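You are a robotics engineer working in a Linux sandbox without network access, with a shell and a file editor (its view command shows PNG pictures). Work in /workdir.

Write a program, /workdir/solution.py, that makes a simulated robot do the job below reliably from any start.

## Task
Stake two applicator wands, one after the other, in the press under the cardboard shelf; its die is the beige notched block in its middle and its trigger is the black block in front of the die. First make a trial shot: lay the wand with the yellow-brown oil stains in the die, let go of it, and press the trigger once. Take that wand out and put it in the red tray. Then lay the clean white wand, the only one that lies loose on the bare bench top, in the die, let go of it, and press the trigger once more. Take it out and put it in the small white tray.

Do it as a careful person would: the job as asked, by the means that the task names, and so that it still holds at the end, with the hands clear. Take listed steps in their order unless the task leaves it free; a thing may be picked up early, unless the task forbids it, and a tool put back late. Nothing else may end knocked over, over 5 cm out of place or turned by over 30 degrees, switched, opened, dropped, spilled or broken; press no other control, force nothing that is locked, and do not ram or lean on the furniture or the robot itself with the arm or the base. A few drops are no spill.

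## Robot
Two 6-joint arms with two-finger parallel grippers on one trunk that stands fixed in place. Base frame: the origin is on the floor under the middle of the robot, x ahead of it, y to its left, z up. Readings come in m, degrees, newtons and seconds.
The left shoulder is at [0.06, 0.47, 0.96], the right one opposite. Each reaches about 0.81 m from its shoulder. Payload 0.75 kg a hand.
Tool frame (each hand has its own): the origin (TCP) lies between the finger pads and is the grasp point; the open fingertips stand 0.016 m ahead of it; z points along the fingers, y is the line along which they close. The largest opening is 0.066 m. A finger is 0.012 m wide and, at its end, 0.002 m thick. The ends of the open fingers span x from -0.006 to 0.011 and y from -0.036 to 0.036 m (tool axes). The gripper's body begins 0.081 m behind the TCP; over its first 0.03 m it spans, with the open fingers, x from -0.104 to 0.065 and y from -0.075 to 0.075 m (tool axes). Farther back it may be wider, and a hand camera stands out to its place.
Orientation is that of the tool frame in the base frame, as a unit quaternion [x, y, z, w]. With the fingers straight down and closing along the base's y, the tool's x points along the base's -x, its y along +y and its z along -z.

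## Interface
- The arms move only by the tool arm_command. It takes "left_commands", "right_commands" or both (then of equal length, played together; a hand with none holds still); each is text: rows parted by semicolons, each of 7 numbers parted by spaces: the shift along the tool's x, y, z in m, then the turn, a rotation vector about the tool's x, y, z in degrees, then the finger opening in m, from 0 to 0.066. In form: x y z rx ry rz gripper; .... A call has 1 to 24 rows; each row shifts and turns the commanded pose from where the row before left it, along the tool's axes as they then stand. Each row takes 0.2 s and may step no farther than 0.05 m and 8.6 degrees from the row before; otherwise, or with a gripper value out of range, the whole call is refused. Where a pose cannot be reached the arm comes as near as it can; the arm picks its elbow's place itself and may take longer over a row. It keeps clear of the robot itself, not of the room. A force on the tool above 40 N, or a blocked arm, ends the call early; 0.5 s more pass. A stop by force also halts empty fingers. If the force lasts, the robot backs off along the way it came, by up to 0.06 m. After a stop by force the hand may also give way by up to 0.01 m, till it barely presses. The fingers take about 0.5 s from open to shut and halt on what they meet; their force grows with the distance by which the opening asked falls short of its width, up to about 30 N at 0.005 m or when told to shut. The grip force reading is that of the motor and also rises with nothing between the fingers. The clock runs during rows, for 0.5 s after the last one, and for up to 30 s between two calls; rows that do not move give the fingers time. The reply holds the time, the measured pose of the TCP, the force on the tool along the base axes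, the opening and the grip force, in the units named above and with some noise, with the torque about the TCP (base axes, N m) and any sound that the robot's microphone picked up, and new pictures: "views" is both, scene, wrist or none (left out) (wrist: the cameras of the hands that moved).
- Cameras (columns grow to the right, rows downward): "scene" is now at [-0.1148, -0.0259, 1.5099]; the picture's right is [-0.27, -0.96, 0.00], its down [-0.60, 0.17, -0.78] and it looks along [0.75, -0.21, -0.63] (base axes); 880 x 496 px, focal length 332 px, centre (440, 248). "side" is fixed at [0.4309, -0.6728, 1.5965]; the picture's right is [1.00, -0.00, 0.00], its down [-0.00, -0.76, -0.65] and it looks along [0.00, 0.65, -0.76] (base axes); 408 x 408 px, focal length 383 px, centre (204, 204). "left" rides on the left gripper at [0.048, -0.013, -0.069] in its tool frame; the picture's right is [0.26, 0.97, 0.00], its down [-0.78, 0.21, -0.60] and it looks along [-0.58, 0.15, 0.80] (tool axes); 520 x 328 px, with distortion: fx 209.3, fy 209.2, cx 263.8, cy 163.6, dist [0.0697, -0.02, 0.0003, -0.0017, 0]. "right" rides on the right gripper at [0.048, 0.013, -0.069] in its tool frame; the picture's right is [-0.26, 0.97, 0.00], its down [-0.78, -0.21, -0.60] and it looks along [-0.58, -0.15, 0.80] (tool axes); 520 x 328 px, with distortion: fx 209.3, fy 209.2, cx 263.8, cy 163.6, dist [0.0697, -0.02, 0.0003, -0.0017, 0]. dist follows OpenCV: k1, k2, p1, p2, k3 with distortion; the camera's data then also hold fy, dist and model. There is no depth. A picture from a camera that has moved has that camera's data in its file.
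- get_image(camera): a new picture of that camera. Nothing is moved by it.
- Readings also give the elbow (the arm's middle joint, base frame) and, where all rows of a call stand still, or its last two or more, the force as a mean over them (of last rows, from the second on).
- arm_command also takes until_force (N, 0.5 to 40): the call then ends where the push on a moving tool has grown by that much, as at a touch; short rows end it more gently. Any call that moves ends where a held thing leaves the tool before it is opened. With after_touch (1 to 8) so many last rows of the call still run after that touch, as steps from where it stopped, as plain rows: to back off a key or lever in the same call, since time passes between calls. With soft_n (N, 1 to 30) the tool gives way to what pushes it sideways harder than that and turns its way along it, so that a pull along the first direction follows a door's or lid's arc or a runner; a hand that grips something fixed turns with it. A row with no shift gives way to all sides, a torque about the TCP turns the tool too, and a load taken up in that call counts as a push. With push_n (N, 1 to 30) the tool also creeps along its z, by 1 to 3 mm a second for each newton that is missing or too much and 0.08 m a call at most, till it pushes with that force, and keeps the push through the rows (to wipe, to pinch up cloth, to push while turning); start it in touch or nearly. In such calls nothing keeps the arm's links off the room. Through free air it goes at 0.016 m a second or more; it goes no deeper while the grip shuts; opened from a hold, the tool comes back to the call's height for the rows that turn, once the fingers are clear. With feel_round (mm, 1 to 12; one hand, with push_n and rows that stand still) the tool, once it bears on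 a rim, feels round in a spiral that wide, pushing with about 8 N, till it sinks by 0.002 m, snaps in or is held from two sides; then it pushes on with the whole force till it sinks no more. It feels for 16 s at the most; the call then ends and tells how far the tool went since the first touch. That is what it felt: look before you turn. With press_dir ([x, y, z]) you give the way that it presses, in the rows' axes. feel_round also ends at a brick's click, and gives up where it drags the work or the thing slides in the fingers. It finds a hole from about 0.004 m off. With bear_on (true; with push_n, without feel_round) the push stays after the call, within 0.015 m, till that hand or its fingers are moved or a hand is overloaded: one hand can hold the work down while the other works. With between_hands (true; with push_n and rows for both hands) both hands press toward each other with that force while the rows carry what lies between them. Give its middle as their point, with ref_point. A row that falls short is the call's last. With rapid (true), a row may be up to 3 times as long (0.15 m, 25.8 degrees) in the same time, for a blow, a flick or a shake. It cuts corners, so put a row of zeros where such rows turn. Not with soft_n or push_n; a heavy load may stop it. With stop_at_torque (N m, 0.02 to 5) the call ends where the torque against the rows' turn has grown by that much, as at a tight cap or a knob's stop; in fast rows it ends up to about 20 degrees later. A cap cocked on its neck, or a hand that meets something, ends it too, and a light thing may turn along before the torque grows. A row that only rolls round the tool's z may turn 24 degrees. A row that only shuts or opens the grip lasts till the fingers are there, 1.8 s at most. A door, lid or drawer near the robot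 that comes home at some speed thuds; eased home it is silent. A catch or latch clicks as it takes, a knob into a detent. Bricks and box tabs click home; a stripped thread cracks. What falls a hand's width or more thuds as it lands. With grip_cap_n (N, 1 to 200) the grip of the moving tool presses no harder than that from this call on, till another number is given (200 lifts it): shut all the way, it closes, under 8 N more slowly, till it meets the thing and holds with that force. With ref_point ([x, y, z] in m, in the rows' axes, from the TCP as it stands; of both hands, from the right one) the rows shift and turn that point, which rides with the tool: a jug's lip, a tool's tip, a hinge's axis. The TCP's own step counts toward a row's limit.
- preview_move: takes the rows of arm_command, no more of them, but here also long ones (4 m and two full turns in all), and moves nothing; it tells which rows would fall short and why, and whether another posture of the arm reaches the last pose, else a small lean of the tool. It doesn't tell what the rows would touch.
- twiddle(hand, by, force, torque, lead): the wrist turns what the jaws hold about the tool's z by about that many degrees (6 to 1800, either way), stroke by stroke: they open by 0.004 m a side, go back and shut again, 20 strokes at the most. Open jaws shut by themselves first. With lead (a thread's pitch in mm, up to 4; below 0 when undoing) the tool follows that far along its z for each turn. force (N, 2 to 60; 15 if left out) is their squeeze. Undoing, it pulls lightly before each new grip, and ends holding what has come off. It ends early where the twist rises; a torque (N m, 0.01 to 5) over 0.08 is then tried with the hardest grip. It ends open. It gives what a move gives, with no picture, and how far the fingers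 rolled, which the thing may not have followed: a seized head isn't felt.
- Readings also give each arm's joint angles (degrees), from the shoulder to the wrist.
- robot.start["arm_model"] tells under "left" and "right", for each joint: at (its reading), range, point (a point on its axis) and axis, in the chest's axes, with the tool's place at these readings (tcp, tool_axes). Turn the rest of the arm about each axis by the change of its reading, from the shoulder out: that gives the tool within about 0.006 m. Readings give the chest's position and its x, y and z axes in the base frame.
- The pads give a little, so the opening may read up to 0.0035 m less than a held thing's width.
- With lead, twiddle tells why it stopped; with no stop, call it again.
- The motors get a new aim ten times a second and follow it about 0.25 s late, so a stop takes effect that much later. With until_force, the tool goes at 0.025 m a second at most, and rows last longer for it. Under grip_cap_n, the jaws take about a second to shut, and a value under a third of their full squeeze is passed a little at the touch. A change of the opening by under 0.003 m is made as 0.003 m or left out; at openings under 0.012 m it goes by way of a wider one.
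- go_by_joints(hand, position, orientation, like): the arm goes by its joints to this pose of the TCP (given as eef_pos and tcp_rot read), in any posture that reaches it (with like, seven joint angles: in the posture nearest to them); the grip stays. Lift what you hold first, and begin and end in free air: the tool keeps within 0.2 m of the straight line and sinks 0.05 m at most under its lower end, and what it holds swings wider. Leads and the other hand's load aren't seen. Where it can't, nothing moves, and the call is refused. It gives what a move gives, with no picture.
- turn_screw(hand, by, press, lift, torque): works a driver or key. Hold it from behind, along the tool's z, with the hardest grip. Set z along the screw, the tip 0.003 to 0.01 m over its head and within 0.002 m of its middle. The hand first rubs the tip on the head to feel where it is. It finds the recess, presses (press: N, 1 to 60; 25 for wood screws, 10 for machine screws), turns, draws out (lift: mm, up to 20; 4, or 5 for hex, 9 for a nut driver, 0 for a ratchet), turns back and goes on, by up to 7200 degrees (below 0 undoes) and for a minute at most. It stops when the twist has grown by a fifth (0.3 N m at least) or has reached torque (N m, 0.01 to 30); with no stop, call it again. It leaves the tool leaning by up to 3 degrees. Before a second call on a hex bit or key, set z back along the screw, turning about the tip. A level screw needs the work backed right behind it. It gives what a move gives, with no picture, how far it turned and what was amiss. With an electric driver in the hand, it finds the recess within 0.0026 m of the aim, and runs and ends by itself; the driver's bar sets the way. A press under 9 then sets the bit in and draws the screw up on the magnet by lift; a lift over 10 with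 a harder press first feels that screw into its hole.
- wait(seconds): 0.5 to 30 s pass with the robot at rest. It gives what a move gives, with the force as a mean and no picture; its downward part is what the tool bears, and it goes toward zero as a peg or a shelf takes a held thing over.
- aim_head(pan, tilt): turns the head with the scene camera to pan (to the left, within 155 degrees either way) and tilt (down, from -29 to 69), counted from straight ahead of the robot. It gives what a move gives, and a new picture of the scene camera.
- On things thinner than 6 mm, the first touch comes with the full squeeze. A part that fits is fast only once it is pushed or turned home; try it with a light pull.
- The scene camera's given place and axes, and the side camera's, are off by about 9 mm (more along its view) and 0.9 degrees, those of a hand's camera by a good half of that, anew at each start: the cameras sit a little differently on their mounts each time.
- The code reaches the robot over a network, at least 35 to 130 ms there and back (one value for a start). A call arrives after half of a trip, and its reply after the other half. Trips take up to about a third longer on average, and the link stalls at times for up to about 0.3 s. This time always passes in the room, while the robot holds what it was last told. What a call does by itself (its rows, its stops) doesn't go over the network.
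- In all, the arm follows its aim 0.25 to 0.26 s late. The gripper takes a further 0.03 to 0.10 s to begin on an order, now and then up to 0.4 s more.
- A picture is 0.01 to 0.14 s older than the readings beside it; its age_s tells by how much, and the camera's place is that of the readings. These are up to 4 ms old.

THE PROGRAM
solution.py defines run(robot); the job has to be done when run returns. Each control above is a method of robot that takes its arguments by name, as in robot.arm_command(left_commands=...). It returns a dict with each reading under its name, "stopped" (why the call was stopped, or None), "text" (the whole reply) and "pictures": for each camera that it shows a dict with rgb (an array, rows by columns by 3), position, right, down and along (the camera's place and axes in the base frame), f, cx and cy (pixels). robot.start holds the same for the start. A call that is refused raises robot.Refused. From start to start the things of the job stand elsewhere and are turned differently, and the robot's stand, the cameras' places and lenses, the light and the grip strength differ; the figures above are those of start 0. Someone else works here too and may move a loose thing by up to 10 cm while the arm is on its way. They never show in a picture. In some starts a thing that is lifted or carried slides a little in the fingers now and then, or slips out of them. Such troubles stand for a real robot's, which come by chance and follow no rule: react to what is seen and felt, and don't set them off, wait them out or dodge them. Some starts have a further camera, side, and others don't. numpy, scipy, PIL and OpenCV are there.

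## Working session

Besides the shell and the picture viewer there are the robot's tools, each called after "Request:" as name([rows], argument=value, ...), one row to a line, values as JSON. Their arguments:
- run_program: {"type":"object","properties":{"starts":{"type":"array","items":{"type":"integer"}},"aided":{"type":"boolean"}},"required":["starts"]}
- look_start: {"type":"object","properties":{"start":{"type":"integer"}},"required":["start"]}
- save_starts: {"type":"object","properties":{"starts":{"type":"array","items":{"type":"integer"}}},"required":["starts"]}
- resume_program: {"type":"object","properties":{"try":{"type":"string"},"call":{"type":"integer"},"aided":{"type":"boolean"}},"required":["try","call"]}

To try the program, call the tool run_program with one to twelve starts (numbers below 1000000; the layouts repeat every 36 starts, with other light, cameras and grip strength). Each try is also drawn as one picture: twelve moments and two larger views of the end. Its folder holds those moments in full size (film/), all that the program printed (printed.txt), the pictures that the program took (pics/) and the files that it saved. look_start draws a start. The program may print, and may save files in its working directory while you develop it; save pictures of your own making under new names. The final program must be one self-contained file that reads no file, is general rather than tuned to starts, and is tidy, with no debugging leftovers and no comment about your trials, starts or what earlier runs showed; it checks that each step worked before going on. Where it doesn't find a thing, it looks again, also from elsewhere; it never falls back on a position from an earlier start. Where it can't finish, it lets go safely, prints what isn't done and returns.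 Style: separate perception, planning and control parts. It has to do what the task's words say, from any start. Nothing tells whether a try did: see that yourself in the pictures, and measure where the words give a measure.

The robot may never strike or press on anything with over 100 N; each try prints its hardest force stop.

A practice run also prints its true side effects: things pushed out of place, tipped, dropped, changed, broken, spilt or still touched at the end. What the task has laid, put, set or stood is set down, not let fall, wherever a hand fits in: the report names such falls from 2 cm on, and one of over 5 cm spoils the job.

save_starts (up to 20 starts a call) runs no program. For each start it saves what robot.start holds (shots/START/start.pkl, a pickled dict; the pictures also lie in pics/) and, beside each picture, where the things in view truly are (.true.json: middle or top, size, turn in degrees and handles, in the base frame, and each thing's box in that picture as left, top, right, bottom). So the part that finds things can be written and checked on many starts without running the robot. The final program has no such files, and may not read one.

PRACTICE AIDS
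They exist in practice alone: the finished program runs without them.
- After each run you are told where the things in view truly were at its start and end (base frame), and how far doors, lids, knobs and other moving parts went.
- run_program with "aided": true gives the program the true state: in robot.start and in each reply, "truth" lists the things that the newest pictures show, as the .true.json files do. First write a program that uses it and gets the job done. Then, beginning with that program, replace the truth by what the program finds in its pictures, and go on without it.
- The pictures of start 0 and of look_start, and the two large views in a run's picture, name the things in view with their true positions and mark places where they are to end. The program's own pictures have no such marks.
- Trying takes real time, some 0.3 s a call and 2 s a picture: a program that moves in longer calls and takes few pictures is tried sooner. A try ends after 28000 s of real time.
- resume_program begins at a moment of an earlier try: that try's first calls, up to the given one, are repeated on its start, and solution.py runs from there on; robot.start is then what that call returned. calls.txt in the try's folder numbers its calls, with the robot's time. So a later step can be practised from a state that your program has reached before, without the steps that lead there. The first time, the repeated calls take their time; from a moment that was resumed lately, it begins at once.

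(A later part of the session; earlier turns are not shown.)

```bash
cd /workdir && cat devwrap.py; cat t43.py; cat t42.py; cat t46.py; cat t41.py; cat t6.py
```

```text
# ---------------- development wrapper (not part of the final program) ----------------
import pickle as _pk, traceback as _tb, time as _time
np.set_printoptions(precision=1, suppress=True, linewidth=200)
import builtins as _b
_TR = []; _SUM = []
def print(*a):
    m = ' '.join(map(str, a)); _TR.append(m)
    if not m.startswith(('   ', '==')) or ('!!' in m and 'heard: click' not in m): _SUM.append(m.strip()[:200])
_LOG = []; _S = dict(n=0, truth={}, org=None, q=0, hands={})
def _ypr(T):
    a = Rotation.from_matrix(T[:3, :3] @ np.diag([1., -1, -1])).as_euler('ZXY', degrees=True)
    return '(%s y%.0f p%.0f r%.0f)' % (T[:3, 3] * 1000, a[0], -a[2], a[1])
def _wp(T): return '(%s h%.1f d%.1f)' % (T[:3, 3] * 1000, heading(T) / DEG, -np.arcsin(T[2, 0]) / DEG)
def _truth(r):
    for t in r.get('truth', []) or []: _S['truth'][t['name']] = dict(t, n=_S['n'])
    if _S['org'] is None and 'middle press die' in _S['truth']: _S['org'] = np.array(_S['truth']['middle press die']['top']) - [0, 0, .037]
def _tw(side):
    t = _S['truth'].get(_S.get('wand') or ('oil-stained wand' if side == 'right' else 'applicator wand'))
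    if t is None or _S['org'] is None or t['n'] != _S['n']: return None
    return np.array(t['centre']) - _S['org'], t.get('yaw', 0) - 90, t.get('tilt')
class _Proxy:
    def __init__(s, robot): s._r = robot; s.start = robot.start; s.Refused = robot.Refused; _truth(robot.start)
    def __getattr__(s, name):
        f = getattr(s._r, name)
        def g(**k):
            r = f(**k); _S['n'] += 1; _truth(r); _LOG.append(dict(n=_S['n'], name=name, args=k, r=r))
            extra = [l for l in r['text'].split('\n') if not l.startswith(('time', 'left', 'right', 'chest', 'head', 'stops so far'))] if name != 'get_image' else []
            if 'click' in r['text']: _SUM.append('CLICK#%d' % _S['n'])
            if r.get('stopped') or extra: print('   #%d !! %s %s' % (_S['n'], r.get('stopped'), ' | '.join(extra)[:300]))
            return r
        return g
def _wrap(cls, name, after=None, before=None):
    f = getattr(cls, name)
    def g(self, *a, **k):
        if before: before(self, *a, **k)
        out = f(self, *a, **k)
        if after: after(self, out, *a, **k)
        return out
    setattr(cls, name, g)
_wrap(Hand, '__init__', after=lambda s, o, robot, side: _S['hands'].__setitem__(side, s))
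for _n in ('find_press', 'find_tray', 'find_wand', 'take_loose', 'take_from_die', 'put_down', 'release', 'lay_in_die', 'press_trigger', 'lay_in_tray', 'lies_in_tray', 'over_die', 'get_clear'):
    if hasattr(Hand, _n): _wrap(Hand, _n, before=lambda s, *a, _n=_n, **k: print('== %s %s #%d' % (s.side, _n, _S['n'])))
def _after_match(o, fit, view, shape, block, *a, **k):
    e = o.estimator; s = _S['hands'][e.side]; was = e.snapshot(); e.keep(fit)
    _LOG.append(dict(n=_S['n'], name='track', side=s.side, block=block, shape=getattr(shape, 'name', type(shape).__name__), fit=tuple(fit), before=tuple(was), ok=True, q=fit.quality, holding=s.holding, obstacles=dict(s.planner.obstacles)))
    m = '   #%d %s q%.2f' % (_S['n'], {MOUNT.start: 'fing', STATION.start: 'press', LYING.start: 'lying' if shape is WAND else 'tray', HELD.start: 'held'}[block.start], fit.quality)
    if shape is WAND:
        W = e.pose(LYING) if block == LYING else s.tool @ e.pose(HELD)
        m += ' ' + _wp(W)
        t = _tw(_S.get('cur') or s.side)
        if t: m += ' true %s err %s tilt %s' % ((t[0] * 1000).round().astype(int), (transform(W, [.0165, 0, 0]) - t[0]) * 1000, t[2])
        m += ' intool %s' % (transform(inv(s.tool) @ W, [0, 0, 0]) * 1000)
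    elif block == LYING: m += ' ' + _wp(e.pose(LYING))
    elif block == STATION: m += ' tool ' + _ypr(s.tool)
    e.keep(was)
    if block == MOUNT and fit.quality > .7: return
    print(m)
_wrap(Observer, 'match', after=_after_match)
_wrap(Observer, 'find_press', after=lambda o, ok, *a: print('   #%d wide press %s' % (_S['n'], ok)))
_wrap(Observer, 'looks_like', after=lambda o, ok, v, st: print('   looks_like %s %s' % (st, ok)))
for _n in ('sink', 'slide', 'travel'):
    _wrap(Hand, _n, before=lambda s, *a, **k: _S.__setitem__('n0', _S['n']), after=lambda s, o, goal, *a, _n=_n, **k: print('   #%d %s(%d) %s err %s rot %.1f e%.0f' % (_S['n'], _n, _S['n'] - _S['n0'], _ypr(goal), (s.tool[:3, 3] - goal[:3, 3]) * 1000, norm(step_of(inv(goal) @ s.tool)[3:]) / DEG, s.arm.joints[2] / DEG)))
_wrap(Hand, 'set_fingers', after=lambda s, o, w: w == 0 and s.arm.gap > .004 and print('   #%d fingers -> %.1f force %s' % (_S['n'], s.arm.gap * 1000, s.arm.reply[s.side + '_grip_force'])))
def _note(tag):
    def f(s, o, *a, **k):
        side = _S.get('cur') or s.side
        t = _S['truth'].get('oil-stained wand' if side == 'right' else 'applicator wand')
        if t and _S['org'] is not None: _SUM.append('%s#%d %s t%s%s' % (tag, _S['n'], ((np.array(t['centre']) - _S['org']) * 1000).round().astype(int), t.get('tilt'), '' if t['n'] == _S['n'] else '(old)'))
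        else: _SUM.append('%s#%d' % (tag, _S['n']))
    return f
_wrap(Staking, 'carry_out', before=lambda s: _S.__setitem__('cur', s.hand.side))
_wrap(Hand, 'see_in_die', after=_note('die'))
_wrap(Hand, 'lies_in_tray', after=_note('tray'))
def _cb(a, due, goal, braced=False):
    h = _S['hands'][a.side]; _S['cr'] = (h.tool[:3, 3], h.estimator.tool(goal)[:3, 3], braced)
def _ca(a, o, *r, **k):
    p, g, b = _S['cr']; n = _S['hands'][a.side].tool[:3, 3]; print('   #%d creep%s ask %s got %s' % (_S['n'], 'B' * int(b), (g - p) * 1000, (n - p) * 1000))
_wrap(Arm, 'creep', before=_cb, after=_ca)
_run = run
def run(robot):
    _LOG.append(dict(n=0, name='start', r=robot.start)); t0 = _time.process_time()
    try: _run(_Proxy(robot))
    except Exception: print(_tb.format_exc()[-900:])
    _pk.dump(_LOG, open('log.pkl', 'wb')); print('calls', _S['n'], 'cpu %.0f' % (_time.process_time() - t0))
    open('trace.txt', 'w').write('\n'.join(_TR) + '\n'); _b.print(' | '.join(_SUM))
from dv import *
name,L,org,T=next(logs(sys.argv[1])); R=eval(sys.argv[2]); side=sys.argv[3]
np.set_printoptions(precision=2, suppress=True, linewidth=200)
C=read_pose(L[0]['r'],side); pj=pc=pp=None
for e in L:
    if 'r' not in e or e['n']==0: continue
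    r=e['r']; rows=e['args'].get(side+'_commands')
    if not rows: continue
    for row in rows.split(';'):
        v=np.array(row.split(),float); C=C@nudge(np.r_[v[:3],v[3:6]*DEG])
    if r['stopped'] or 'out of reach' in r['text']: C=read_pose(r,side)
    P=read_pose(r,side); j=inverse(side,P)/DEG; c=inverse(side,C)/DEG
    if e['n'] in R: print(e['n'],len(rows.split(';')),'dc',c-pc,'dj',j-pj,'lead',c-j,'dp',(P[:3,3]-pp)*1000, 'e%.0f'%j[2])
    pj,pc,pp=j,c,P[:3,3]
from dv import *
import re
# max trigger travel per section, and number of clicks
for name,L,org,T in logs(sys.argv[1]):
    marks=[(int(m.group(3)),m.group(1),m.group(2)) for l in T for m in [re.match(r'== (\w+) (\w+) #(\d+)',l)] if m]
    out={}; clicks=[]
    for e in L:
        if 'r' not in e or e['n']==0: continue
        sec=[m for m in marks if m[0]<e['n']]
        t=tr(e['r'],'middle press trigger')
        if 'click' in e['r']['text']: clicks.append(e['n'])
        if t and sec and sec[-1][2] not in('press_trigger',):
            k=(sec[-1][1][0]+':'+sec[-1][2]+'#%d'%sec[-1][0])
            if t['now']>0.00005: out[k]=max(out.get(k,0),t['now']*1000)
    print(name,len(clicks),{k:round(v,1) for k,v in out.items()})
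from dv import *
np.set_printoptions(precision=2, suppress=True, linewidth=200)
rowsD=[]
for name,L,org,T in logs(sys.argv[1]):
  for side in ('left','right'):
    C=read_pose(L[0]['r'],side); pj=inverse(side,C)/DEG; D=[]
    for e in L:
        if 'r' not in e or e['n']==0: continue
        r=e['r']; rows=e['args'].get(side+'_commands')
        if not rows: continue
        cs=[inverse(side,C)/DEG]
        for row in rows.split(';'):
            v=np.array(row.split(),float); C=C@nudge(np.r_[v[:3],v[3:6]*DEG]); cs.append(inverse(side,C)/DEG)
        if r['stopped'] or 'out of reach' in r['text']: C=read_pose(r,side)
        P=read_pose(r,side); j=inverse(side,P)/DEG; c=cs[-1]
        if 5<=len(cs)<=9 and np.all(np.diff(np.array(cs)[:,1])<1e-3) and j[1]-pj[1]<-1 and P[2,3]<.87 and P[2,3]>.78:
            D.append((norm(P[:2,3]-SHOULDER[side][:2]),j[2],(c-j)[1],(c-j)[2]))
        pj=j
    D=np.array(D); print(name,side[0],' '.join('%.2f/e%.0f:%.1f,%.1f'%tuple(d) for d in D[np.argsort(D[:,0])]))
from dv import *
name,L,org,T=next(logs(sys.argv[1])); R=eval(sys.argv[2]); side=sys.argv[3]
for e in L:
    if 'r' in e and e['n'] in R:
        r=e['r']; t=tr(r,'middle press trigger'); w=tr(r,'oil-stained wand' if side=='right' else 'applicator wand'); pins=[{k:v for k,v in p.items() if k not in('name','box','centre','size','top','yaw','tilt')} for p in r.get('truth',[]) if p['name']=='staking pin']
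        ms=[k[:-9] for k in e['args'] if k.endswith('_commands')][0]
        print(e['n'],ms,'t%.1f'%r['time'],(np.array(r[ms+'_eef_pos'])*1000).round(1),np.round(r[ms+'_contact_force']),'gap%.0f'%(1000*r[ms+'_opening']),t and 'trig %.1f'%(1000*t['now']),w and (((np.array(w['centre'])-org)*1000).round(),w['tilt'],w['yaw']),'CLICK' if 'click' in r['text'] else '')
from dv import *
st=pickle.load(open('shots/0/start.pkl','rb'))
def ypr(T):
    R=T[:3,:3]@np.diag([1.,-1,-1]); a=Rotation.from_matrix(R).as_euler('ZXY',degrees=True); return '(%s y%.0f p%.0f r%.0f)'%(' '.join(map(str,(T[:3,3]*1000).round().astype(int))),a[0],-a[2],a[1])
def rt(r): return r and '%d z%.0f x%.0f'%(len(r),1000*max(p[2,3] for p in r),1000*min(p[0,3] for p in r))
def check(s,side,org,W,place):
    t0=time.time(); shape=RED_TRAY if side=='right' else WHITE_TRAY
    est=Estimator(side,st); est.set(STATION,shift(*org),(1,)*6); P=Planner(est); P.obstacles['tray']=(place,tray_boxes(shape)); up=shift(z=HOVER)
    pit=P.die_pitches(); H=P.laying_holds(W); m='%d %s'%(s,side[0]); bad=False
    if not H:
        pl=P.set_down(W,P.all_holds(W))
        if pl is None: return m+' NO PLAN %d holds'%len(P.all_holds(W)),True
        A=P.stance(W,pl[0]); B=P.stance(pl[1],pl[0]); r=P.route(up@A,up@B,.018,pl[0]); bad|=r is None
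        m+=' pick %s set %s cap%.0f h%.0f d%.0f [%s]'%(ypr(A),ypr(B),pl[1][0,3]*1000,heading(pl[1])/DEG,dip_of(pl[1])/DEG,rt(r)); W=resting(pl[1],0,0); H=P.laying_holds(W)
    A=P.stance(W,H[0]); D=P.laying_stance(H[0]); r=P.route(up@A,up@D,.018,H[0]); bad|=r is None; m+=' die %s e%.0f [%s]'%(ypr(D),est.joints(D)[2]/DEG,rt(r))
    h=P.taking_hold(); D=off_trigger(P.stance(LAID,h,-.006),.003); m+=" take "+ypr(D); m+=' room%.1f/%.1f'%(1000*P.hand_room(D),1000*P.room_to_work(D,-1,(UP,way_out(D))))
    t1=time.time(); T=P.tray_stance(shape,place,h); m+=' tt%.1f'%(time.time()-t1)
    if T is None: m+=' NO TRAY'; bad=True
    else: r=P.route(up@D,backed(T,HOVER,way_back(T)),.018,h); bad|=r is None; m+=' tray %s sp%.0f room%.1f spare%.0f [%s]'%(ypr(T),est.joints(T)[5]/DEG,1000*P.room_to_work(T,-1,(way_back(T),)),1000*spare_in(shape,place,T@h),rt(r))
    return m+' t%.1f'%(time.time()-t0),bad
def layout(s,side):
    org=np.array(true_start(s,'middle press die')['top'])-[0,0,.037]; t=true_start(s,'reject tray' if side=='right' else 'weighing tray')
    return org,true_wand(s,side,org),frame(rot_z(t['yaw']*DEG),np.r_[np.array(t['centre'][:2])-org[:2],0])
if __name__=='__main__':
  for s in eval(sys.argv[1]):
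    for side in ('right','left'):
        m,bad=check(s,side,*layout(s,side)); print('BAD' if bad else '',m)
```

```bash
cd /workdir && cat dv.py; python3 t43.py 024_start20011 "range(1,400)" left | tail -75 | cut -c1-220
```

```text
import pickle, json, glob, time, sys
exec(''.join(open(f).read() for f in sorted(glob.glob('/workdir/src/[1-5]_*.py'))))
np.set_printoptions(precision=3, suppress=True, linewidth=170)
def draw(view,Qs,s=2,box=None,g=1.,text=''):
    im=cv2.resize((255*(view.rgb[:,:,::-1]/255.)**g).astype(np.uint8),None,fx=s,fy=s,interpolation=cv2.INTER_CUBIC)
    for Q,col in zip(Qs,[(0,0,255),(0,200,0),(255,100,0),(255,0,255),(0,200,255)]*3):
        for u in Q: cv2.circle(im,tuple(np.rint(((u+.5)*s-.5)*8).astype(int).tolist()),6,col,-1,cv2.LINE_AA,3)
    if box is not None: x,y,w,h=box; x=max(0,min(x,520-w)); y=max(0,min(y,328-h)); im=im[int(y*s):int(y*s)+int(h*s),int(x*s):int(x*s)+int(w*s)].copy()
    cv2.putText(im,text,(3,14),0,0.45,(0,0,0),3); cv2.putText(im,text,(3,14),0,0.45,(0,255,255),1)
    return im
def sheet(ims,cols,out='/workdir/tmp/m1.png'):
    h=max(i.shape[0] for i in ims); w=max(i.shape[1] for i in ims)
    ims=[cv2.copyMakeBorder(i,0,h-i.shape[0],0,w-i.shape[1],0) for i in ims]
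    while len(ims)%cols: ims.append(np.zeros_like(ims[0]))
    cv2.imwrite(out,np.vstack([np.hstack(ims[i:i+cols]) for i in range(0,len(ims),cols)]))
def tr(r,name):
    for t in r.get('truth',[]):
        if t['name']==name: return t
def true_start(s,name):
    for f in glob.glob('/workdir/shots/%d/pics/*.true.json'%(s%36)):
        for t in json.load(open(f))['things']:
            if t['name']==name: return t
U6=np.array([1000]*3+[180/np.pi]*3)
def dataset():
    for o in pickle.load(open('/workdir/tmp/set.pkl','rb')):
        if o['k']==0: est=Estimator(o['side'],o['st'])
        est.keep(Fit(*o['after'])); v=View(o['r'],o['side']); v.cover(v.fingers,est.seen(v,MOUNT)); yield o,est,v
def true_wand(s,side,org):
    w=true_start(s,'oil-stained wand' if side=='right' else 'applicator wand'); H=(w['yaw']-90)*DEG
    return frame(rot_z(H),np.array(w['centre'])-.017*np.array([np.cos(H),np.sin(H),0])-org)
def logs(pat):
    for f in sorted(glob.glob('/workdir/runs/%s/log.pkl'%pat)):
        L=pickle.load(open(f,'rb')); org=None
        for e in L:
            for t in e.get('r',{}).get('truth',[]):
                if t['name']=='middle press die' and org is None: org=np.array(t['top'])-[0,0,.037]
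        yield f.split('/')[-2],L,org,open(f.replace('log.pkl','trace.txt') if glob.glob(f.replace('log.pkl','trace.txt')) else f.replace('log.pkl','printed.txt')).read().split('\n')
def moment(L,n):
    """estimator and view just after take_in of picture n"""
    e=[e for e in L if e['n']==n and 'r' in e][0]; side=[k for k in e['r']['pictures'] if k in('left','right')][0]; v=View(e['r'],side)
    est=Estimator(side,L[0]['r']); now=[t for t in L if t['name']=='track' and t['side']==side and t['n']==n]
    later=[t for t in now if t['block'] not in (MOUNT,HELD) and 'before' in t]
    ts=[t for t in L if t['name']=='track' and t['side']==side and t['ok'] and (t['n']<n or t['n']==n and t['block'] in(MOUNT,HELD))]
    est.keep(Fit(*(later[0]['before'] if later else ts[-1]['fit']))); est.last_joints=v.joints
    v.cover(v.fingers,est.seen(v,MOUNT))
    if any(t['holding'] for t in now): v.cover(WAND,est.seen(v,HELD))
    return est,v,e['r']
def wand_truth(r,side,org):
    t=tr(r,'oil-stained wand' if side=='right' else 'applicator wand')
    return None if t is None else (np.array(t['centre'])-org,t['yaw']-90,t['tilt']-90)
def pics_after(T,key):
    """numbers of pictures within each section of the trace that begins with key"""
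    import re; out=[]; cur=None
    for l in T:
        if l.startswith('=='): 
            cur=[] if key in l else None
            if cur is not None: out.append(cur)
        elif cur is not None:
            m=re.match(r'\s+#(\d+) (lying|tray|held|press)',l)
            if m and int(m.group(1)) not in cur: cur.append(int(m.group(1)))
    return outTraceback (most recent call last):
  File "/workdir/t43.py", line 13, in <module>
    if e['n'] in R: print(e['n'],len(rows.split(';')),'dc',c-pc,'dj',j-pj,'lead',c-j,'dp',(P[:3,3]-pp)*1000, 'e%.0f'%j[2])
                                                           ~^~~
TypeError: unsupported operand type(s) for -: 'float' and 'NoneType'
```

```bash
cd /workdir && awk '/left press_trigger|right press_trigger/{c++} c>=2' runs/024_start20011/trace.txt | cut -c1-170 | head -90
```

```text
== right press_trigger #205
   #206 travel(1) ([-17.8 -25.   96.2] y-0 p30 r4) err [-1.1 -0.6 -1.6] rot 0.6 e70
   #207 press q0.68 tool ([-18.8 -24.6  94.5] y-0 p30 r4)
   #207 lying q0.77 ([-15.    3.7  46. ] h-4.4 d0.1) intool [-21.8 -25.   45.6]
   #209 slide(1) ([-17.8 -25.   73.2] y-0 p30 r4) err [0.  1.6 1.2] rot 0.1 e71
   #210 press q0.64 tool ([-18.3 -23.7  74. ] y-0 p30 r4)
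   #211 creep ask [  0.5  -1.3 -12.5] got [  0.3  -0.4 -12.6]
   #212 creep ask [ 0.2 -0.9 -4.2] got [-1.5 -2.4 -7.1]
   #213 creepB ask [ 1.7  1.5 -0. ] got [2.  1.6 1.1]
   #213 sink(3) ([-17.8 -25.   56.2] y-0 p30 r4) err [ 0.3  0.1 -0.8] rot 0.2 e71
   #221 !! None heard: click
== right get_clear #221
   #222 slide(1) ([-15.6 -27.1  94.6] y-0 p31 r4) err [-1.4 -0.4 -5.6] rot 0.9 e71
   #224 travel(1) ([-150. -300.  250.] y-10 p20 r-0) err [0.3 0.8 7.2] rot 0.8 e108
== left over_die #224
   #225 travel(1) ([-22.8  30.5  98.8] y-0 p35 r-30) err [ 0.7 -0.4  0.3] rot 0.1 e45
   #226 press q0.65 tool ([-22.1  29.6  99.3] y-0 p35 r-30)
   #226 lying q0.75 ([-15.3  -0.6  46. ] h-0.8 d0.1) intool [-29.6  -0.4  54.1]
== left take_from_die #226
   #228 slide(1) ([-23.6  17.3  80.8] y-1 p35 r-30) err [ 1.7 -0.4  2. ] rot 0.3 e40
   #229 press q0.65 tool ([-22.1  16.6  83.1] y-0 p35 r-30)
   #229 lying q0.75 ([-15.3  -0.6  46. ] h-0.8 d0.0) intool [-17.7  -3.8  37.3]
   #230 creep ask [ -1.6  -4.2 -10.8] got [ -2.9  -4.8 -10.9]
   #231 creep ask [ 1.2 -1.4 -3.6] got [ 0.2 -0.4 -4.4]
   #231 sink(2) ([-23.7   9.9  67.8] y-1 p35 r-30) err [-1.1  1.5  0. ] rot 1.0 e38
   #232 press q0.57 tool ([-24.4  11.3  68. ] y-0 p34 r-29)
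   #232 lying q0.75 ([-15.3  -0.4  46.1] h-0.8 d0.0) intool [-6.5 -0.5 25.7]
   #233 creep ask [ 0.6 -5.6 -7.4] got [ 2.4 -3.8 -6.6]
   #234 creep ask [-1.8 -3.1 -3. ] got [-2.2 -1.7 -3.3]
   #235 creepB ask [ 0.4 -1.6 -0.2] got [ 0.2 -3.7  3.3]
   #236 creep ask [ 0.2  2.4 -3. ] got [ 0.6  1.2 -1. ]
   #237 creep ask [-0.4  1.1 -2.3] got [-1.2  0.7 -2.6]
   #238 creepB ask [ 0.9  0.2 -0. ] got [ 3.  -0.3  3.8]
   #239 creep ask [-2.1  0.8 -3.2] got [-2.5  2.4 -3.2]
   #240 creepB ask [ 0.3 -1.9 -0.5] got [ 0.1 -3.6  3.9]
clean wand: the left hand did not get to its place
== left get_clear #240
   #241 !! None heard: click
   #241 slide(1) ([-24.2  27.1 107.3] y0 p33 r-29) err [-0.7 -0.4 -7.8] rot 0.8 e42
== left over_die #242
   #243 travel(1) ([-22.8  30.5  98.8] y-0 p35 r-30) err [ 0.4 -0.9 -7. ] rot 0.9 e44
   #244 press q0.63 tool ([-22.5  29.9  91.4] y0 p34 r-29)
   #244 lying q0.75 ([-14.7  -2.2  46. ] h0.9 d0.1) intool [-24.8   5.8  50. ]
== left take_from_die #244
   #246 slide(1) ([-23.5  15.5  80.8] y1 p35 r-30) err [1.9 0.2 2.3] rot 0.2 e39
   #247 press q0.65 tool ([-21.3  15.5  83.6] y1 p35 r-30)
   #247 lying q0.74 ([-14.7  -2.1  45.9] h0.8 d0.1) intool [-18.7  -3.5  37.6]
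   #248 creep ask [ -2.2  -4.7 -11.2] got [ -2.   -4.9 -11. ]
   #249 creep ask [-0.2 -2.  -3.9] got [ 0.3 -2.  -4.8]
   #249 sink(2) ([-23.4   8.1  67.8] y1 p35 r-30) err [0.5 0.5 0.1] rot 1.1 e34
   #250 press q0.60 tool ([-22.5   8.7  68. ] y2 p34 r-29)
   #250 lying q0.73 ([-14.7  -2.   46. ] h0.8 d0.1) intool [-7.6 -1.2 24.5]
   #251 creep ask [-0.8 -4.7 -7.5] got [-1.5 -4.  -7.4]
   #252 creep ask [ 0.7 -2.2 -2.5] got [ 1.1 -1.7 -2.2]
   #253 creepB ask [-0.4 -0.7 -0.6] got [ 0.5 -2.   1. ]
   #254 creep ask [-1.   1.3 -1.6] got [-1.7  2.1 -1.2]
   #255 creepB ask [ 0.7 -0.8 -0.5] got [0.4 0.  1.2]
   #256 creep ask [ 0.4 -0.8 -1.6] got [-2.1 -1.6 -0.6]
   #257 creep ask [ 2.5  0.8 -1.1] got [ 2.4 -0.   3.1]
   #258 creep ask [ 0.1  1.3 -3.5] got [-0.9  1.2 -1.3]
   #258 sink(8) ([-23.3   2.4  57.8] y1 p35 r-30) err [-1.   0.3  2.9] rot 2.2 e29
   #259 press q0.56 tool ([-23.9   2.5  60.8] y2 p33 r-28)
   #259 lying q0.49 ([-14.7  -2.1  46. ] h0.9 d0.1) intool [-1.  -2.7 17.8]
clean wand: the wand is not where it was
== left get_clear #259
   #260 !! None heard: click
   #260 slide(1) ([-24.9  26.8 105.8] y2 p33 r-28) err [-2.1 -0.4 -8.6] rot 0.6 e42
== left over_die #261
   #262 travel(1) ([-22.8  30.5  98.8] y-0 p35 r-30) err [-1.3  0.6 -7.7] rot 0.8 e46
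   #263 press q0.65 tool ([-25.   31.3  90.7] y-0 p35 r-29)
   #263 lying q0.74 ([-14.5  -1.2  46. ] h-0.1 d0.0) intool [-22.4   6.5  51.2]
== left take_from_die #263
   #265 slide(1) ([-23.   16.6  80.8] y-0 p35 r-30) err [-1.1  1.5 -0.1] rot 0.5 e42
   #266 press q0.63 tool ([-23.9  17.9  81. ] y-1 p35 r-30)
   #266 lying q0.74 ([-14.5  -1.1  46. ] h-0.1 d0.0) intool [-15.1  -1.2  38. ]
   #267 creep ask [ 0.9 -6.6 -9.4] got [ 1.5 -7.5 -8.7]
   #268 creep ask [-0.6 -0.7 -3.6] got [-0.3 -1.2 -3.2]
   #269 creep ask [-0.4  0.  -1.2] got [-0.1 -1.1 -0.9]
   #269 sink(3) ([-23.    9.2  67.9] y-0 p35 r-30) err [ 0.3 -1.1  0.4] rot 0.2 e36
   #270 press q0.59 tool ([-22.7   7.9  68.4] y-0 p35 r-30)
   #270 lying q0.74 ([-14.5  -1.   46.1] h-0.1 d-0.0) intool [-6.9 -3.3 24.1]
   #271 creep ask [-0.4 -2.8 -7.6] got [-0.9 -0.9 -9. ]
   #272 creep ask [ 0.5 -3.5 -1.5] got [ 1.2 -4.4  0.2]
   #273 creep ask [-0.7  0.9 -1.7] got [-0.4  0.9 -2.2]
   #274 creepB ask [-0.3 -0.3  0. ] got [-0.2 -0.2 -0. ]
   #274 sink(4) ([-23.1   3.5  57.9] y-0 p35 r-30) err [ 0.1 -0.2 -0.5] rot 0.7 e33
   #275 press q0.50 tool ([-23.    3.3  57.7] y0 p35 r-29)
   #275 lying q0.67 ([-14.5  -1.1  46.1] h0.1 d-0.0) intool [-0.  -1.9 14.9]
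   #276 fingers -> 17.3 force 9.4
   #277 slide(1) ([-22.5   2.7 104.6] y1 p34 r-30) err [ -0.8   1.5 -12.5] rot 1.2 e31
```

```bash
cd /workdir && python3 t43.py 024_start20011 "range(224,290)" left | cut -c1-220
```

```text
225 15 dc [ -7.01  51.38 -44.07   7.07 -37.02 -18.08] dj [ -7.03  50.34 -44.14   7.4  -36.09 -18.3 ] lead [-0.11  0.2   0.17  0.06 -0.55 -0.14] dp [ 135.6 -267.5 -147.3] e45
226 1 dc [0. 0. 0. 0. 0. 0.] dj [ 0.01  0.01 -0.03 -0.09 -0.09  0.06] lead [-0.13  0.18  0.2   0.15 -0.46 -0.2 ] dp [ 0.1 -0.3  0.2] e45
227 4 dc [0. 0. 0. 0. 0. 0.] dj [-0.05  0.1  -0.09  0.27 -0.56 -0.26] lead [-0.08  0.09  0.29 -0.12  0.1   0.06] dp [ 0.4 -1.8  0.8] e45
228 4 dc [-0.64  4.14 -4.66 -0.7   0.7   0.7 ] dj [-0.57  4.08 -4.94 -0.87  1.38  0.69] lead [-0.15  0.15  0.57  0.05 -0.59  0.06] dp [  0.2 -11.3 -17.1] e40
229 1 dc [0. 0. 0. 0. 0. 0.] dj [-0.01  0.03 -0.09 -0.02  0.05  0.02] lead [-0.13  0.12  0.65  0.07 -0.64  0.05] dp [ 0.  -0.2  0.1] e40
230 3 dc [-0.36  2.21 -2.76 -0.68  1.61  0.65] dj [-0.46  1.99 -2.19 -0.44  0.94  0.57] lead [-0.04  0.33  0.08 -0.17  0.02  0.13] dp [ -2.8  -5.1 -10.8] e38
231 3 dc [-0.01  0.88 -0.99  0.2   0.05 -0.42] dj [-0.05  0.71 -0.63  0.19  0.18 -0.14] lead [ 0.    0.5  -0.28 -0.16 -0.11 -0.15] dp [ 0.2 -0.5 -4.4] e38
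232 1 dc [0. 0. 0. 0. 0. 0.] dj [ 0.    0.04 -0.08 -0.03  0.04  0.03] lead [-0.    0.46 -0.2  -0.13 -0.15 -0.19] dp [ 0.1 -0.1  0. ] e37
233 3 dc [-0.26  1.93 -2.18  0.46 -0.2  -0.75] dj [ 0.01  1.93 -2.51 -0.49  0.31  0.08] lead [-0.27  0.46  0.13  0.82 -0.65 -1.01] dp [ 2.5 -4.  -6.5] e35
234 3 dc [-0.36  0.76 -0.93  0.63  0.33 -0.52] dj [-0.39  0.41 -0.1   1.3  -0.07 -1.2 ] lead [-0.24  0.82 -0.69  0.14 -0.26 -0.33] dp [-2.2 -1.7 -3.4] e35
235 3 dc [ 0.04 -0.25 -0.06 -0.14 -0.7   0.13] dj [-0.06  0.07 -0.44 -0.36 -0.61  0.2 ] lead [-0.14  0.49 -0.31  0.36 -0.35 -0.4 ] dp [ 0.3 -3.7  3.4] e34
236 3 dc [ 0.06  0.47 -0.93 -0.62  1.68  0.81] dj [ 0.05  0.4  -0.97 -0.57  1.29  0.79] lead [-0.12  0.56 -0.27  0.31  0.04 -0.38] dp [ 0.5  1.  -1. ] e33
237 3 dc [-0.02  0.39 -0.74 -0.43  1.23  0.41] dj [-0.05  0.3  -0.45 -0.59  0.86  0.55] lead [-0.09  0.66 -0.56  0.47  0.4  -0.52] dp [-1.3  0.6 -2.6] e33
238 3 dc [ 0.03 -0.25  0.    0.39 -0.1  -0.38] dj [-0.01  0.4  -1.47  0.62  1.13 -0.59] lead [-0.05  0.    0.91  0.24 -0.83 -0.32] dp [ 2.9 -0.4  3.7] e32
239 3 dc [-0.03  0.39 -0.98 -1.79  2.03  1.81] dj [-0.01  0.06 -0.15 -1.1   1.35  1.27] lead [-0.07  0.33  0.07 -0.44 -0.16  0.22] dp [-2.6  2.2 -3.2] e31
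240 3 dc [-0.01 -0.25 -0.17 -0.14 -0.39 -0.02] dj [ 0.    0.04 -0.59 -0.92 -0.34  0.68] lead [-0.08  0.05  0.49  0.34 -0.21 -0.48] dp [ 0.2 -3.6  4. ] e31
241 7 dc [  1.64 -11.73  11.31  -1.29  -1.72   2.08] dj [ 1.34 -9.21 10.75 -0.78 -1.11  1.52] lead [ 0.22 -2.47  1.05 -0.17 -0.82  0.09] dp [-1.5 25.1 36.9] e42
242 4 dc [0. 0. 0. 0. 0. 0.] dj [ 0.   -0.21  0.28  0.08 -0.23  0.03] lead [ 0.22 -2.26  0.77 -0.25 -0.59  0.06] dp [-0.1  0.1  1. ] e42
243 2 dc [ 0.16 -0.49  3.59  4.2  -4.46 -4.58] dj [ 0.27 -0.08  2.66  2.93 -3.82 -3.47] lead [ 0.12 -2.67  1.69  1.03 -1.23 -1.06] dp [ 3.   3.3 -8.7] e44
244 1 dc [0. 0. 0. 0. 0. 0.] dj [ 0.01 -0.02  0.   -0.03  0.01  0.04] lead [ 0.1  -2.65  1.69  1.06 -1.24 -1.1 ] dp [0.1 0.1 0.2] e44
245 4 dc [0. 0. 0. 0. 0. 0.] dj [ 0.09 -0.35  0.96  0.78 -0.63 -0.77] lead [ 0.02 -2.3   0.73  0.28 -0.61 -0.32] dp [ 0.2  2.3 -0.9] e45
246 3 dc [-1.36  6.71 -6.77  1.32  2.27 -2.43] dj [-1.08  4.15 -6.49  0.72  2.18 -1.54] lead [-0.26  0.26  0.45  0.87 -0.52 -1.2 ] dp [  0.9 -16.8  -7.5] e39
247 1 dc [0. 0. 0. 0. 0. 0.] dj [-0.01  0.02 -0.05 -0.01  0.02  0.01] lead [-0.25  0.24  0.49  0.88 -0.54 -1.21] dp [ 0.  -0.1  0. ] e39
248 3 dc [-0.47  2.37 -3.03 -0.55  1.82  0.19] dj [-0.52  2.53 -3.38 -0.4   2.04 -0.17] lead [-0.21  0.08  0.84  0.73 -0.76 -0.84] dp [ -2.   -5.3 -11. ] e35
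249 3 dc [-0.09  0.9  -1.15 -0.32  0.44  0.51] dj [-0.05  1.   -1.08 -0.17  0.01  0.44] lead [-0.25 -0.03  0.77  0.58 -0.33 -0.77] dp [ 0.4 -2.1 -4.7] e34
250 1 dc [0. 0. 0. 0. 0. 0.] dj [-0.01  0.03 -0.05 -0.01  0.03  0.01] lead [-0.24 -0.06  0.83  0.59 -0.35 -0.78] dp [ 0.  -0.1  0. ] e34
251 3 dc [-0.33  1.87 -2.36 -0.05  0.7  -0.02] dj [-0.35  1.55 -1.68  0.25  0.28 -0.43] lead [-0.22  0.26  0.14  0.28  0.08 -0.37] dp [-1.4 -4.1 -7.4] e33
252 3 dc [-0.04  0.74 -0.85  0.08 -0.23 -0.  ] dj [-0.09  0.98 -1.53  0.13  0.6  -0.11] lead [-0.18  0.02  0.82  0.23 -0.76 -0.26] dp [ 1.1 -1.8 -2.2] e31
253 3 dc [ 0.01 -0.25 -0.21 -0.46  0.09  0.53] dj [ 0.    0.21 -0.44 -0.24 -0.31  0.35] lead [-0.17 -0.44  1.05  0.01 -0.35 -0.08] dp [ 0.6 -2.   1.1] e31
254 3 dc [-0.02  0.2  -0.56 -0.65  1.34  0.63] dj [-0.04 -0.16  0.1  -0.49  1.    0.53] lead [-0.16 -0.09  0.39 -0.15 -0.01  0.02] dp [-1.8  2.  -1.2] e31
255 3 dc [ 0.03 -0.25 -0.16  0.11 -0.25 -0.18] dj [-0.07  0.12 -0.49  0.28  0.6  -0.33] lead [-0.05 -0.45  0.71 -0.32 -0.86  0.17] dp [0.3 0.  1.1] e30
256 3 dc [ 0.07  0.38 -0.56 -0.65  0.2   0.65] dj [-0.01  0.   -0.07 -1.36 -0.05  0.98] lead [ 0.03 -0.08  0.22  0.39 -0.61 -0.16] dp [-2.1 -1.7 -0.4] e30
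257 3 dc [ 0.09  0.33 -0.38  0.78  0.1  -0.4 ] dj [ 0.02 -0.03 -0.25  0.96 -0.07 -0.21] lead [ 0.09  0.29  0.09  0.21 -0.43 -0.35] dp [2.4 0.  3. ] e30
258 3 dc [ 0.04  0.63 -1.16 -0.91  1.67  0.57] dj [-0.02  0.25 -0.66 -0.65  1.22  0.21] lead [ 0.15  0.66 -0.41 -0.04  0.02  0.  ] dp [-1.   1.  -1.3] e29
259 1 dc [0. 0. 0. 0. 0. 0.] dj [ 0.01  0.01 -0.04 -0.02  0.03  0.03] lead [ 0.15  0.65 -0.37 -0.02 -0.   -0.03] dp [0.1 0.  0.1] e29
260 7 dc [  1.31 -12.61  12.75  -0.51  -2.2    1.1 ] dj [ 1.16 -9.8  12.23 -0.06 -2.18  0.65] lead [ 0.3  -2.15  0.15 -0.47 -0.03  0.42] dp [-3.6 24.9 36.1] e42
261 4 dc [0. 0. 0. 0. 0. 0.] dj [ 0.1  -0.05 -0.06 -0.94  0.24  0.78] lead [ 0.19 -2.1   0.21  0.46 -0.26 -0.36] dp [-0.5  0.3  0. ] e41
262 2 dc [ 0.71 -1.07  4.5   1.76 -5.89 -1.03] dj [ 0.74 -1.08  4.41  1.95 -5.8  -1.03] lead [ 0.16 -2.09  0.31  0.26 -0.35 -0.36] dp [ 4.   5.  -5.7] e46
263 1 dc [0. 0. 0. 0. 0. 0.] dj [ 0.03 -0.07  0.16 -0.04 -0.19  0.01] lead [ 0.13 -2.02  0.15  0.31 -0.16 -0.37] dp [0.  0.1 0.1] e46
264 4 dc [0. 0. 0. 0. 0. 0.] dj [ 0.01 -0.32  0.65  0.78 -0.6  -0.98] lead [ 0.12 -1.7  -0.5  -0.47  0.44  0.6 ] dp [0.2 0.8 0.8] e47
265 3 dc [-0.98  6.38 -6.05 -0.16  1.31 -0.31] dj [-0.71  3.63 -4.77 -0.03  0.6   0.03] lead [-0.15  1.05 -1.77 -0.61  1.14  0.26] dp [  0.9 -14.1 -10.7] e42
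266 1 dc [0. 0. 0. 0. 0. 0.] dj [ 0.01  0.04 -0.09 -0.13  0.02  0.23] lead [-0.16  1.01 -1.68 -0.48  1.12  0.03] dp [ 0.1 -0.2  0.1] e42
267 3 dc [-0.34  2.3  -2.49  0.61 -0.2  -1.12] dj [-0.41  2.79 -3.76  0.29  0.99 -1.18] lead [-0.09  0.53 -0.41 -0.16 -0.07  0.09] dp [ 1.6 -7.8 -8.7] e38
268 3 dc [-0.09  0.72 -1.01 -0.58  0.84  0.94] dj [-0.04  0.82 -1.33 -1.05  0.95  1.46] lead [-0.14  0.42 -0.09  0.31 -0.17 -0.43] dp [-0.3 -1.4 -3.1] e37
269 3 dc [-0.09  0.24 -0.36  0.22  0.49 -0.27] dj [-0.12  0.37 -0.57  0.29  0.3  -0.24] lead [-0.11  0.29  0.12  0.25  0.01 -0.46] dp [-0.1 -1.1 -0.9] e36
270 1 dc [0. 0. 0. 0. 0. 0.] dj [-0.01  0.04 -0.1  -0.02  0.06  0.02] lead [-0.1   0.25  0.22  0.27 -0.04 -0.48] dp [ 0.  -0.2  0.1] e36
271 3 dc [-0.23  1.75 -2.3  -0.27  1.21 -0.01] dj [-0.2   1.45 -1.47  0.09  0.86 -0.55] lead [-0.13  0.55 -0.61 -0.09  0.31  0.06] dp [-0.9 -1.1 -9. ] e35
272 3 dc [-0.08  0.58 -0.48  0.36 -1.   -0.23] dj [-0.12  0.75 -1.11  0.32 -0.61 -0.21] lead [-0.1   0.38  0.02 -0.04 -0.08  0.04] dp [ 1.3 -4.4  0.3] e33
273 3 dc [-0.01  0.26 -0.56 -0.61  1.03  0.66] dj [-0.03  0.38 -0.68 -0.42  1.04  0.66] lead [-0.08  0.26  0.15 -0.24 -0.09  0.04] dp [-0.5  0.8 -2.2] e33
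274 3 dc [ 0.   -0.25  0.   -0.18 -0.01 -0.02] dj [ 0.02  0.02 -0.07 -0.31  0.05  0.36] lead [-0.09 -0.01  0.22 -0.11 -0.15 -0.34] dp [-0.2 -0.2  0. ] e33
275 1 dc [0. 0. 0. 0. 0. 0.] dj [-0.04  0.01 -0.01  0.11  0.03 -0.22] lead [-0.06 -0.02  0.23 -0.22 -0.18 -0.11] dp [-0.2 -0.1 -0.1] e33
276 4 dc [0. 0. 0. 0. 0. 0.] dj [-0.03  0.14 -0.69 -0.22  0.65 -0.18] lead [-0.03 -0.16  0.92 -0.   -0.83  0.07] dp [ 0.4 -0.6  1.8] e32
277 6 dc [ 0.   -5.39 -1.79 -2.75  5.29  3.25] dj [-0.01 -2.86 -1.19 -2.73  4.85  3.48] lead [-0.02 -2.7   0.32 -0.03 -0.4  -0.15] dp [-1.5  1.2 32.4] e31
278 1 dc [0. 0. 0. 0. 0. 0.] dj [-0.   -0.03 -0.02 -0.04 -0.01  0.13] lead [-0.02 -2.67  0.34  0.01 -0.39 -0.28] dp [ 0.  -0.2  0.5] e31
279 22 dc [ 23.88 -58.    77.58  24.62  10.5  -12.22] dj [ 23.34 -59.42  77.66  24.17   9.69 -13.13] lead [ 0.52 -1.26  0.27  0.46  0.42  0.62] dp [-72.6 442.6  99.6] e108
280 1 dc [0. 0. 0. 0. 0. 0.] dj [ 0.06  0.03 -0.08 -0.13  0.14  0.2 ] lead [ 0.47 -1.29  0.35  0.59  0.28  0.42] dp [0.  0.4 0. ] e108
281 9 dc [ 10.89  32.46 -20.7  -27.35 -33.62  63.38] dj [ 10.89  30.45 -19.67 -27.4  -33.17  63.67] lead [ 0.46  0.71 -0.68  0.65 -0.17  0.13] dp [ 137.7  -60.4 -121.2] e89
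282 1 dc [0. 0. 0. 0. 0. 0.] dj [-0.02  0.    0.02  0.29 -0.12 -0.29] lead [ 0.48  0.71 -0.7   0.36 -0.05  0.42] dp [ 0.2 -0.1  0.1] e89
283 5 dc [ 0.62  6.56 -5.6   0.31 -1.09  0.39] dj [ 0.69  6.63 -5.71 -1.02 -0.93  1.61] lead [ 0.4   0.64 -0.59  1.69 -0.21 -0.8 ] dp [ 21.5  -1.9 -29.3] e83
284 3 dc [ 0.42  2.58 -2.36  1.68 -0.43 -1.  ] dj [ 0.63  2.67 -2.29  0.87 -0.77 -0.01] lead [ 0.2   0.56 -0.66  2.5   0.13 -1.79] dp [ 10.2   3.2 -11.7] e81
285 3 dc [-0.15  0.77 -0.7   1.27 -0.17 -1.42] dj [-0.02  0.6  -0.61  0.13 -0.1  -0.03] lead [ 0.07  0.73 -0.76  3.65  0.06 -3.17] dp [ 2.1 -0.9 -2.3] e80
286 3 dc [-0.13  0.32 -0.31  0.94  0.09 -1.18] dj [ 0.04  0.29 -0.47 -0.09 -0.1   0.  ] lead [-0.1   0.76 -0.6   4.68  0.25 -4.36] dp [ 2.3 -0.5  0. ] e80
287 3 dc [-0.18  0.11 -0.3   0.06  1.09 -0.22] dj [-0.33  0.15 -0.33  4.02  0.65 -4.52] lead [ 0.05  0.72 -0.58  0.72  0.69 -0.05] dp [ 0.5  0.  -0.2] e79
288 3 dc [ 0.14  0.02 -0.3  -4.64  1.07  4.98] dj [ 0.15  0.06 -0.71 -5.59  1.27  5.86] lead [ 0.04  0.68 -0.16  1.67  0.49 -0.93] dp [-0.5 -1.4  0.3] e79
289 4 dc [0. 0. 0. 0. 0. 0.] dj [ 0.    0.26  0.01  0.01 -0.12 -0.03] lead [ 0.04  0.42 -0.17  1.67  0.61 -0.9 ] dp [-0.5  0.1 -2.4] e79
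```

```bash
cd /workdir && python3 t46.py "02[34]_*" | cut -c1-200
```

```text
023_start10010 l 0.47/e107:-1.4,0.5 0.48/e94:-1.5,0.5 0.49/e64:-2.0,-0.1 0.53/e94:-1.8,0.5 0.53/e74:-1.6,-0.4 0.64/e47:-1.9,0.1 0.67/e44:-2.1,0.7 0.68/e35:-2.2,-0.3
023_start10010 r 0.47/e84:-1.7,-0.2 0.47/e70:-1.9,-0.2 0.48/e108:-1.0,0.1 0.55/e66:-1.7,0.1 0.58/e70:-2.0,0.7 0.60/e56:-2.0,0.2 0.60/e57:-1.9,0.0 0.62/e49:-1.9,-0.1 0.62/e48:-2.1,0.3
023_start2002 l 0.47/e104:-1.3,0.5 0.48/e55:-1.9,-0.4 0.53/e93:-1.6,0.4 0.53/e73:-1.8,-0.6 0.67/e41:-2.4,0.8 0.68/e35:-2.4,-0.1
023_start2002 r 0.45/e114:-1.5,0.6 0.45/e92:-1.6,-0.8 0.48/e72:-1.7,-0.8 0.56/e32:-2.6,-0.3 0.58/e72:-2.0,0.7 0.60/e59:-2.0,-0.3 0.61/e58:-2.3,0.1 0.62/e51:-2.7,0.6 0.62/e49:-2.5,0.2
023_start40 l 0.42/e112:-1.2,0.5 0.43/e88:-1.6,-0.4 0.45/e97:-1.7,-0.3 0.52/e77:-2.0,0.4 0.53/e86:-1.5,0.3 0.57/e69:-1.9,-0.1 0.57/e68:-1.7,-0.0
023_start40 r 0.47/e86:-1.9,-0.1 0.47/e106:-1.4,0.6 0.48/e71:-2.0,-0.2 0.52/e83:-2.1,1.0 0.63/e53:-2.2,0.6 0.65/e37:-2.4,1.0 0.65/e36:-2.6,1.5 0.66/e39:-2.5,1.3 0.67/e33:-2.7,0.8
023_start47 l 0.49/e99:-1.4,0.3 0.49/e54:-1.9,-0.8 0.54/e90:-1.6,0.1 0.55/e67:-2.1,-0.1 0.70/e40:-2.6,1.3 0.72/e29:-2.6,0.3
023_start47 r 0.46/e88:-1.7,-0.7 0.46/e110:-1.3,0.3 0.47/e76:-2.0,0.0 0.51/e79:-1.8,0.5 0.55/e83:-1.4,0.3 0.57/e71:-1.8,-0.2 0.58/e71:-1.8,-0.3 0.59/e64:-2.2,0.2 0.59/e66:-1.8,-0.6
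023_start67 l 0.48/e100:-1.2,0.3 0.49/e86:-1.7,0.4 0.51/e60:-1.8,-0.7 0.54/e89:-1.6,0.1 0.55/e66:-1.9,-0.3 0.69/e41:-2.2,0.4 0.72/e29:-2.4,0.1
023_start67 r 0.45/e115:-1.2,0.4 0.45/e92:-1.6,-0.3 0.47/e78:-1.6,-0.3 0.55/e83:-1.5,0.5 0.58/e72:-1.7,-0.5 0.58/e71:-1.9,-0.1 0.59/e62:-1.9,-0.2 0.59/e65:-2.0,-0.1 0.59/e24:-3.1,1.1
024_start20011 l 0.48/e100:-1.4,0.3 0.50/e84:-1.7,0.4 0.51/e57:-2.1,-0.3 0.55/e67:-1.7,-0.4 0.55/e87:-1.8,0.4 0.69/e42:-2.2,0.2 0.70/e42:-2.7,1.3 0.70/e42:-2.5,1.0 0.71/e31:-2.7,0.3
024_start20011 r 0.45/e115:-1.1,0.1 0.45/e93:-1.5,-0.7 0.47/e78:-1.5,-0.6 0.55/e61:-1.9,-0.3 0.56/e83:-2.1,0.6 0.58/e72:-2.0,-0.5 0.58/e71:-2.0,-0.2 0.59/e67:-1.8,-0.5 0.59/e65:-2.2,0.3
024_start20102 l 0.43/e115:-1.2,0.5 0.45/e102:-1.3,0.6 0.45/e83:-1.7,-0.5 0.49/e87:-1.7,-0.3 0.50/e98:-1.6,0.0 0.61/e59:-2.0,0.7 0.65/e39:-2.1,0.9 0.65/e34:-2.3,0.3
024_start20102 r 0.42/e120:-1.2,0.3 0.42/e98:-1.5,-0.6 0.43/e85:-2.0,0.2 0.52/e77:-1.8,0.0 0.55/e81:-1.9,0.6 0.57/e70:-1.7,-0.6 0.57/e70:-1.7,-0.3 0.58/e63:-1.8,-0.5 0.58/e63:-1.8,-0.8
024_start20203 l 0.42/e117:-1.4,0.5 0.43/e103:-1.8,0.8 0.44/e80:-1.8,-0.3 0.49/e100:-1.7,0.6 0.49/e87:-1.7,-0.3 0.61/e60:-1.8,0.4 0.65/e35:-2.4,-0.1 0.65/e36:-1.9,-0.6
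024_start20203 r 0.41/e123:-1.2,0.5 0.42/e101:-1.5,-0.1 0.43/e86:-1.7,0.1 0.52/e81:-1.9,0.3 0.55/e83:-1.9,0.3 0.57/e70:-1.9,-0.2 0.57/e71:-2.2,0.3 0.58/e63:-2.0,-0.5 0.59/e63:-2.3,0.1
024_start20304 l 0.42/e112:-1.2,-0.2 0.43/e72:-1.9,-0.5 0.49/e86:-1.6,-0.7 0.49/e95:-1.6,-0.0 0.61/e57:-2.1,0.5 0.64/e41:-2.3,0.5 0.65/e34:-2.3,-0.1
024_start20304 r 0.40/e122:-1.1,0.5 0.41/e122:-1.1,0.5 0.41/e103:-1.4,-0.5 0.43/e87:-1.6,-0.4 0.48/e99:-1.7,0.5 0.55/e82:-1.8,0.4 0.57/e71:-2.0,-0.3 0.57/e70:-2.1,0.2 0.59/e63:-2.0,-0.3 0.59/e62:-2.1,
024_start20405 l 0.40/e122:-1.2,0.1 0.41/e78:-1.8,-0.4 0.47/e93:-1.5,-0.5 0.47/e107:-1.7,0.1 0.58/e73:-1.7,0.3 0.62/e52:-1.8,-1.3 0.62/e52:-1.9,-1.0
024_start20405 r 0.40/e121:-1.1,0.4 0.41/e102:-1.4,-0.4 0.45/e80:-1.8,-0.1 0.49/e94:-1.6,0.5 0.58/e71:-1.7,0.4 0.60/e56:-2.2,0.4 0.60/e57:-2.2,-0.0 0.62/e45:-2.6,0.6 0.62/e46:-2.4,0.4
024_start20506 l 0.47/e105:-1.1,0.3 0.47/e55:-2.3,0.1 0.53/e91:-1.5,0.2 0.54/e73:-1.7,-0.2 0.64/e44:-2.4,1.0 0.67/e41:-2.6,1.2 0.68/e36:-2.3,-0.2
024_start20506 r 0.45/e114:-1.4,0.6 0.45/e91:-1.8,-0.1 0.48/e72:-1.9,-0.4 0.52/e76:-2.2,0.8 0.58/e72:-1.9,0.3 0.60/e58:-2.1,-0.2 0.61/e58:-2.2,0.0 0.62/e52:-2.1,-0.3 0.62/e50:-2.4,0.3
```

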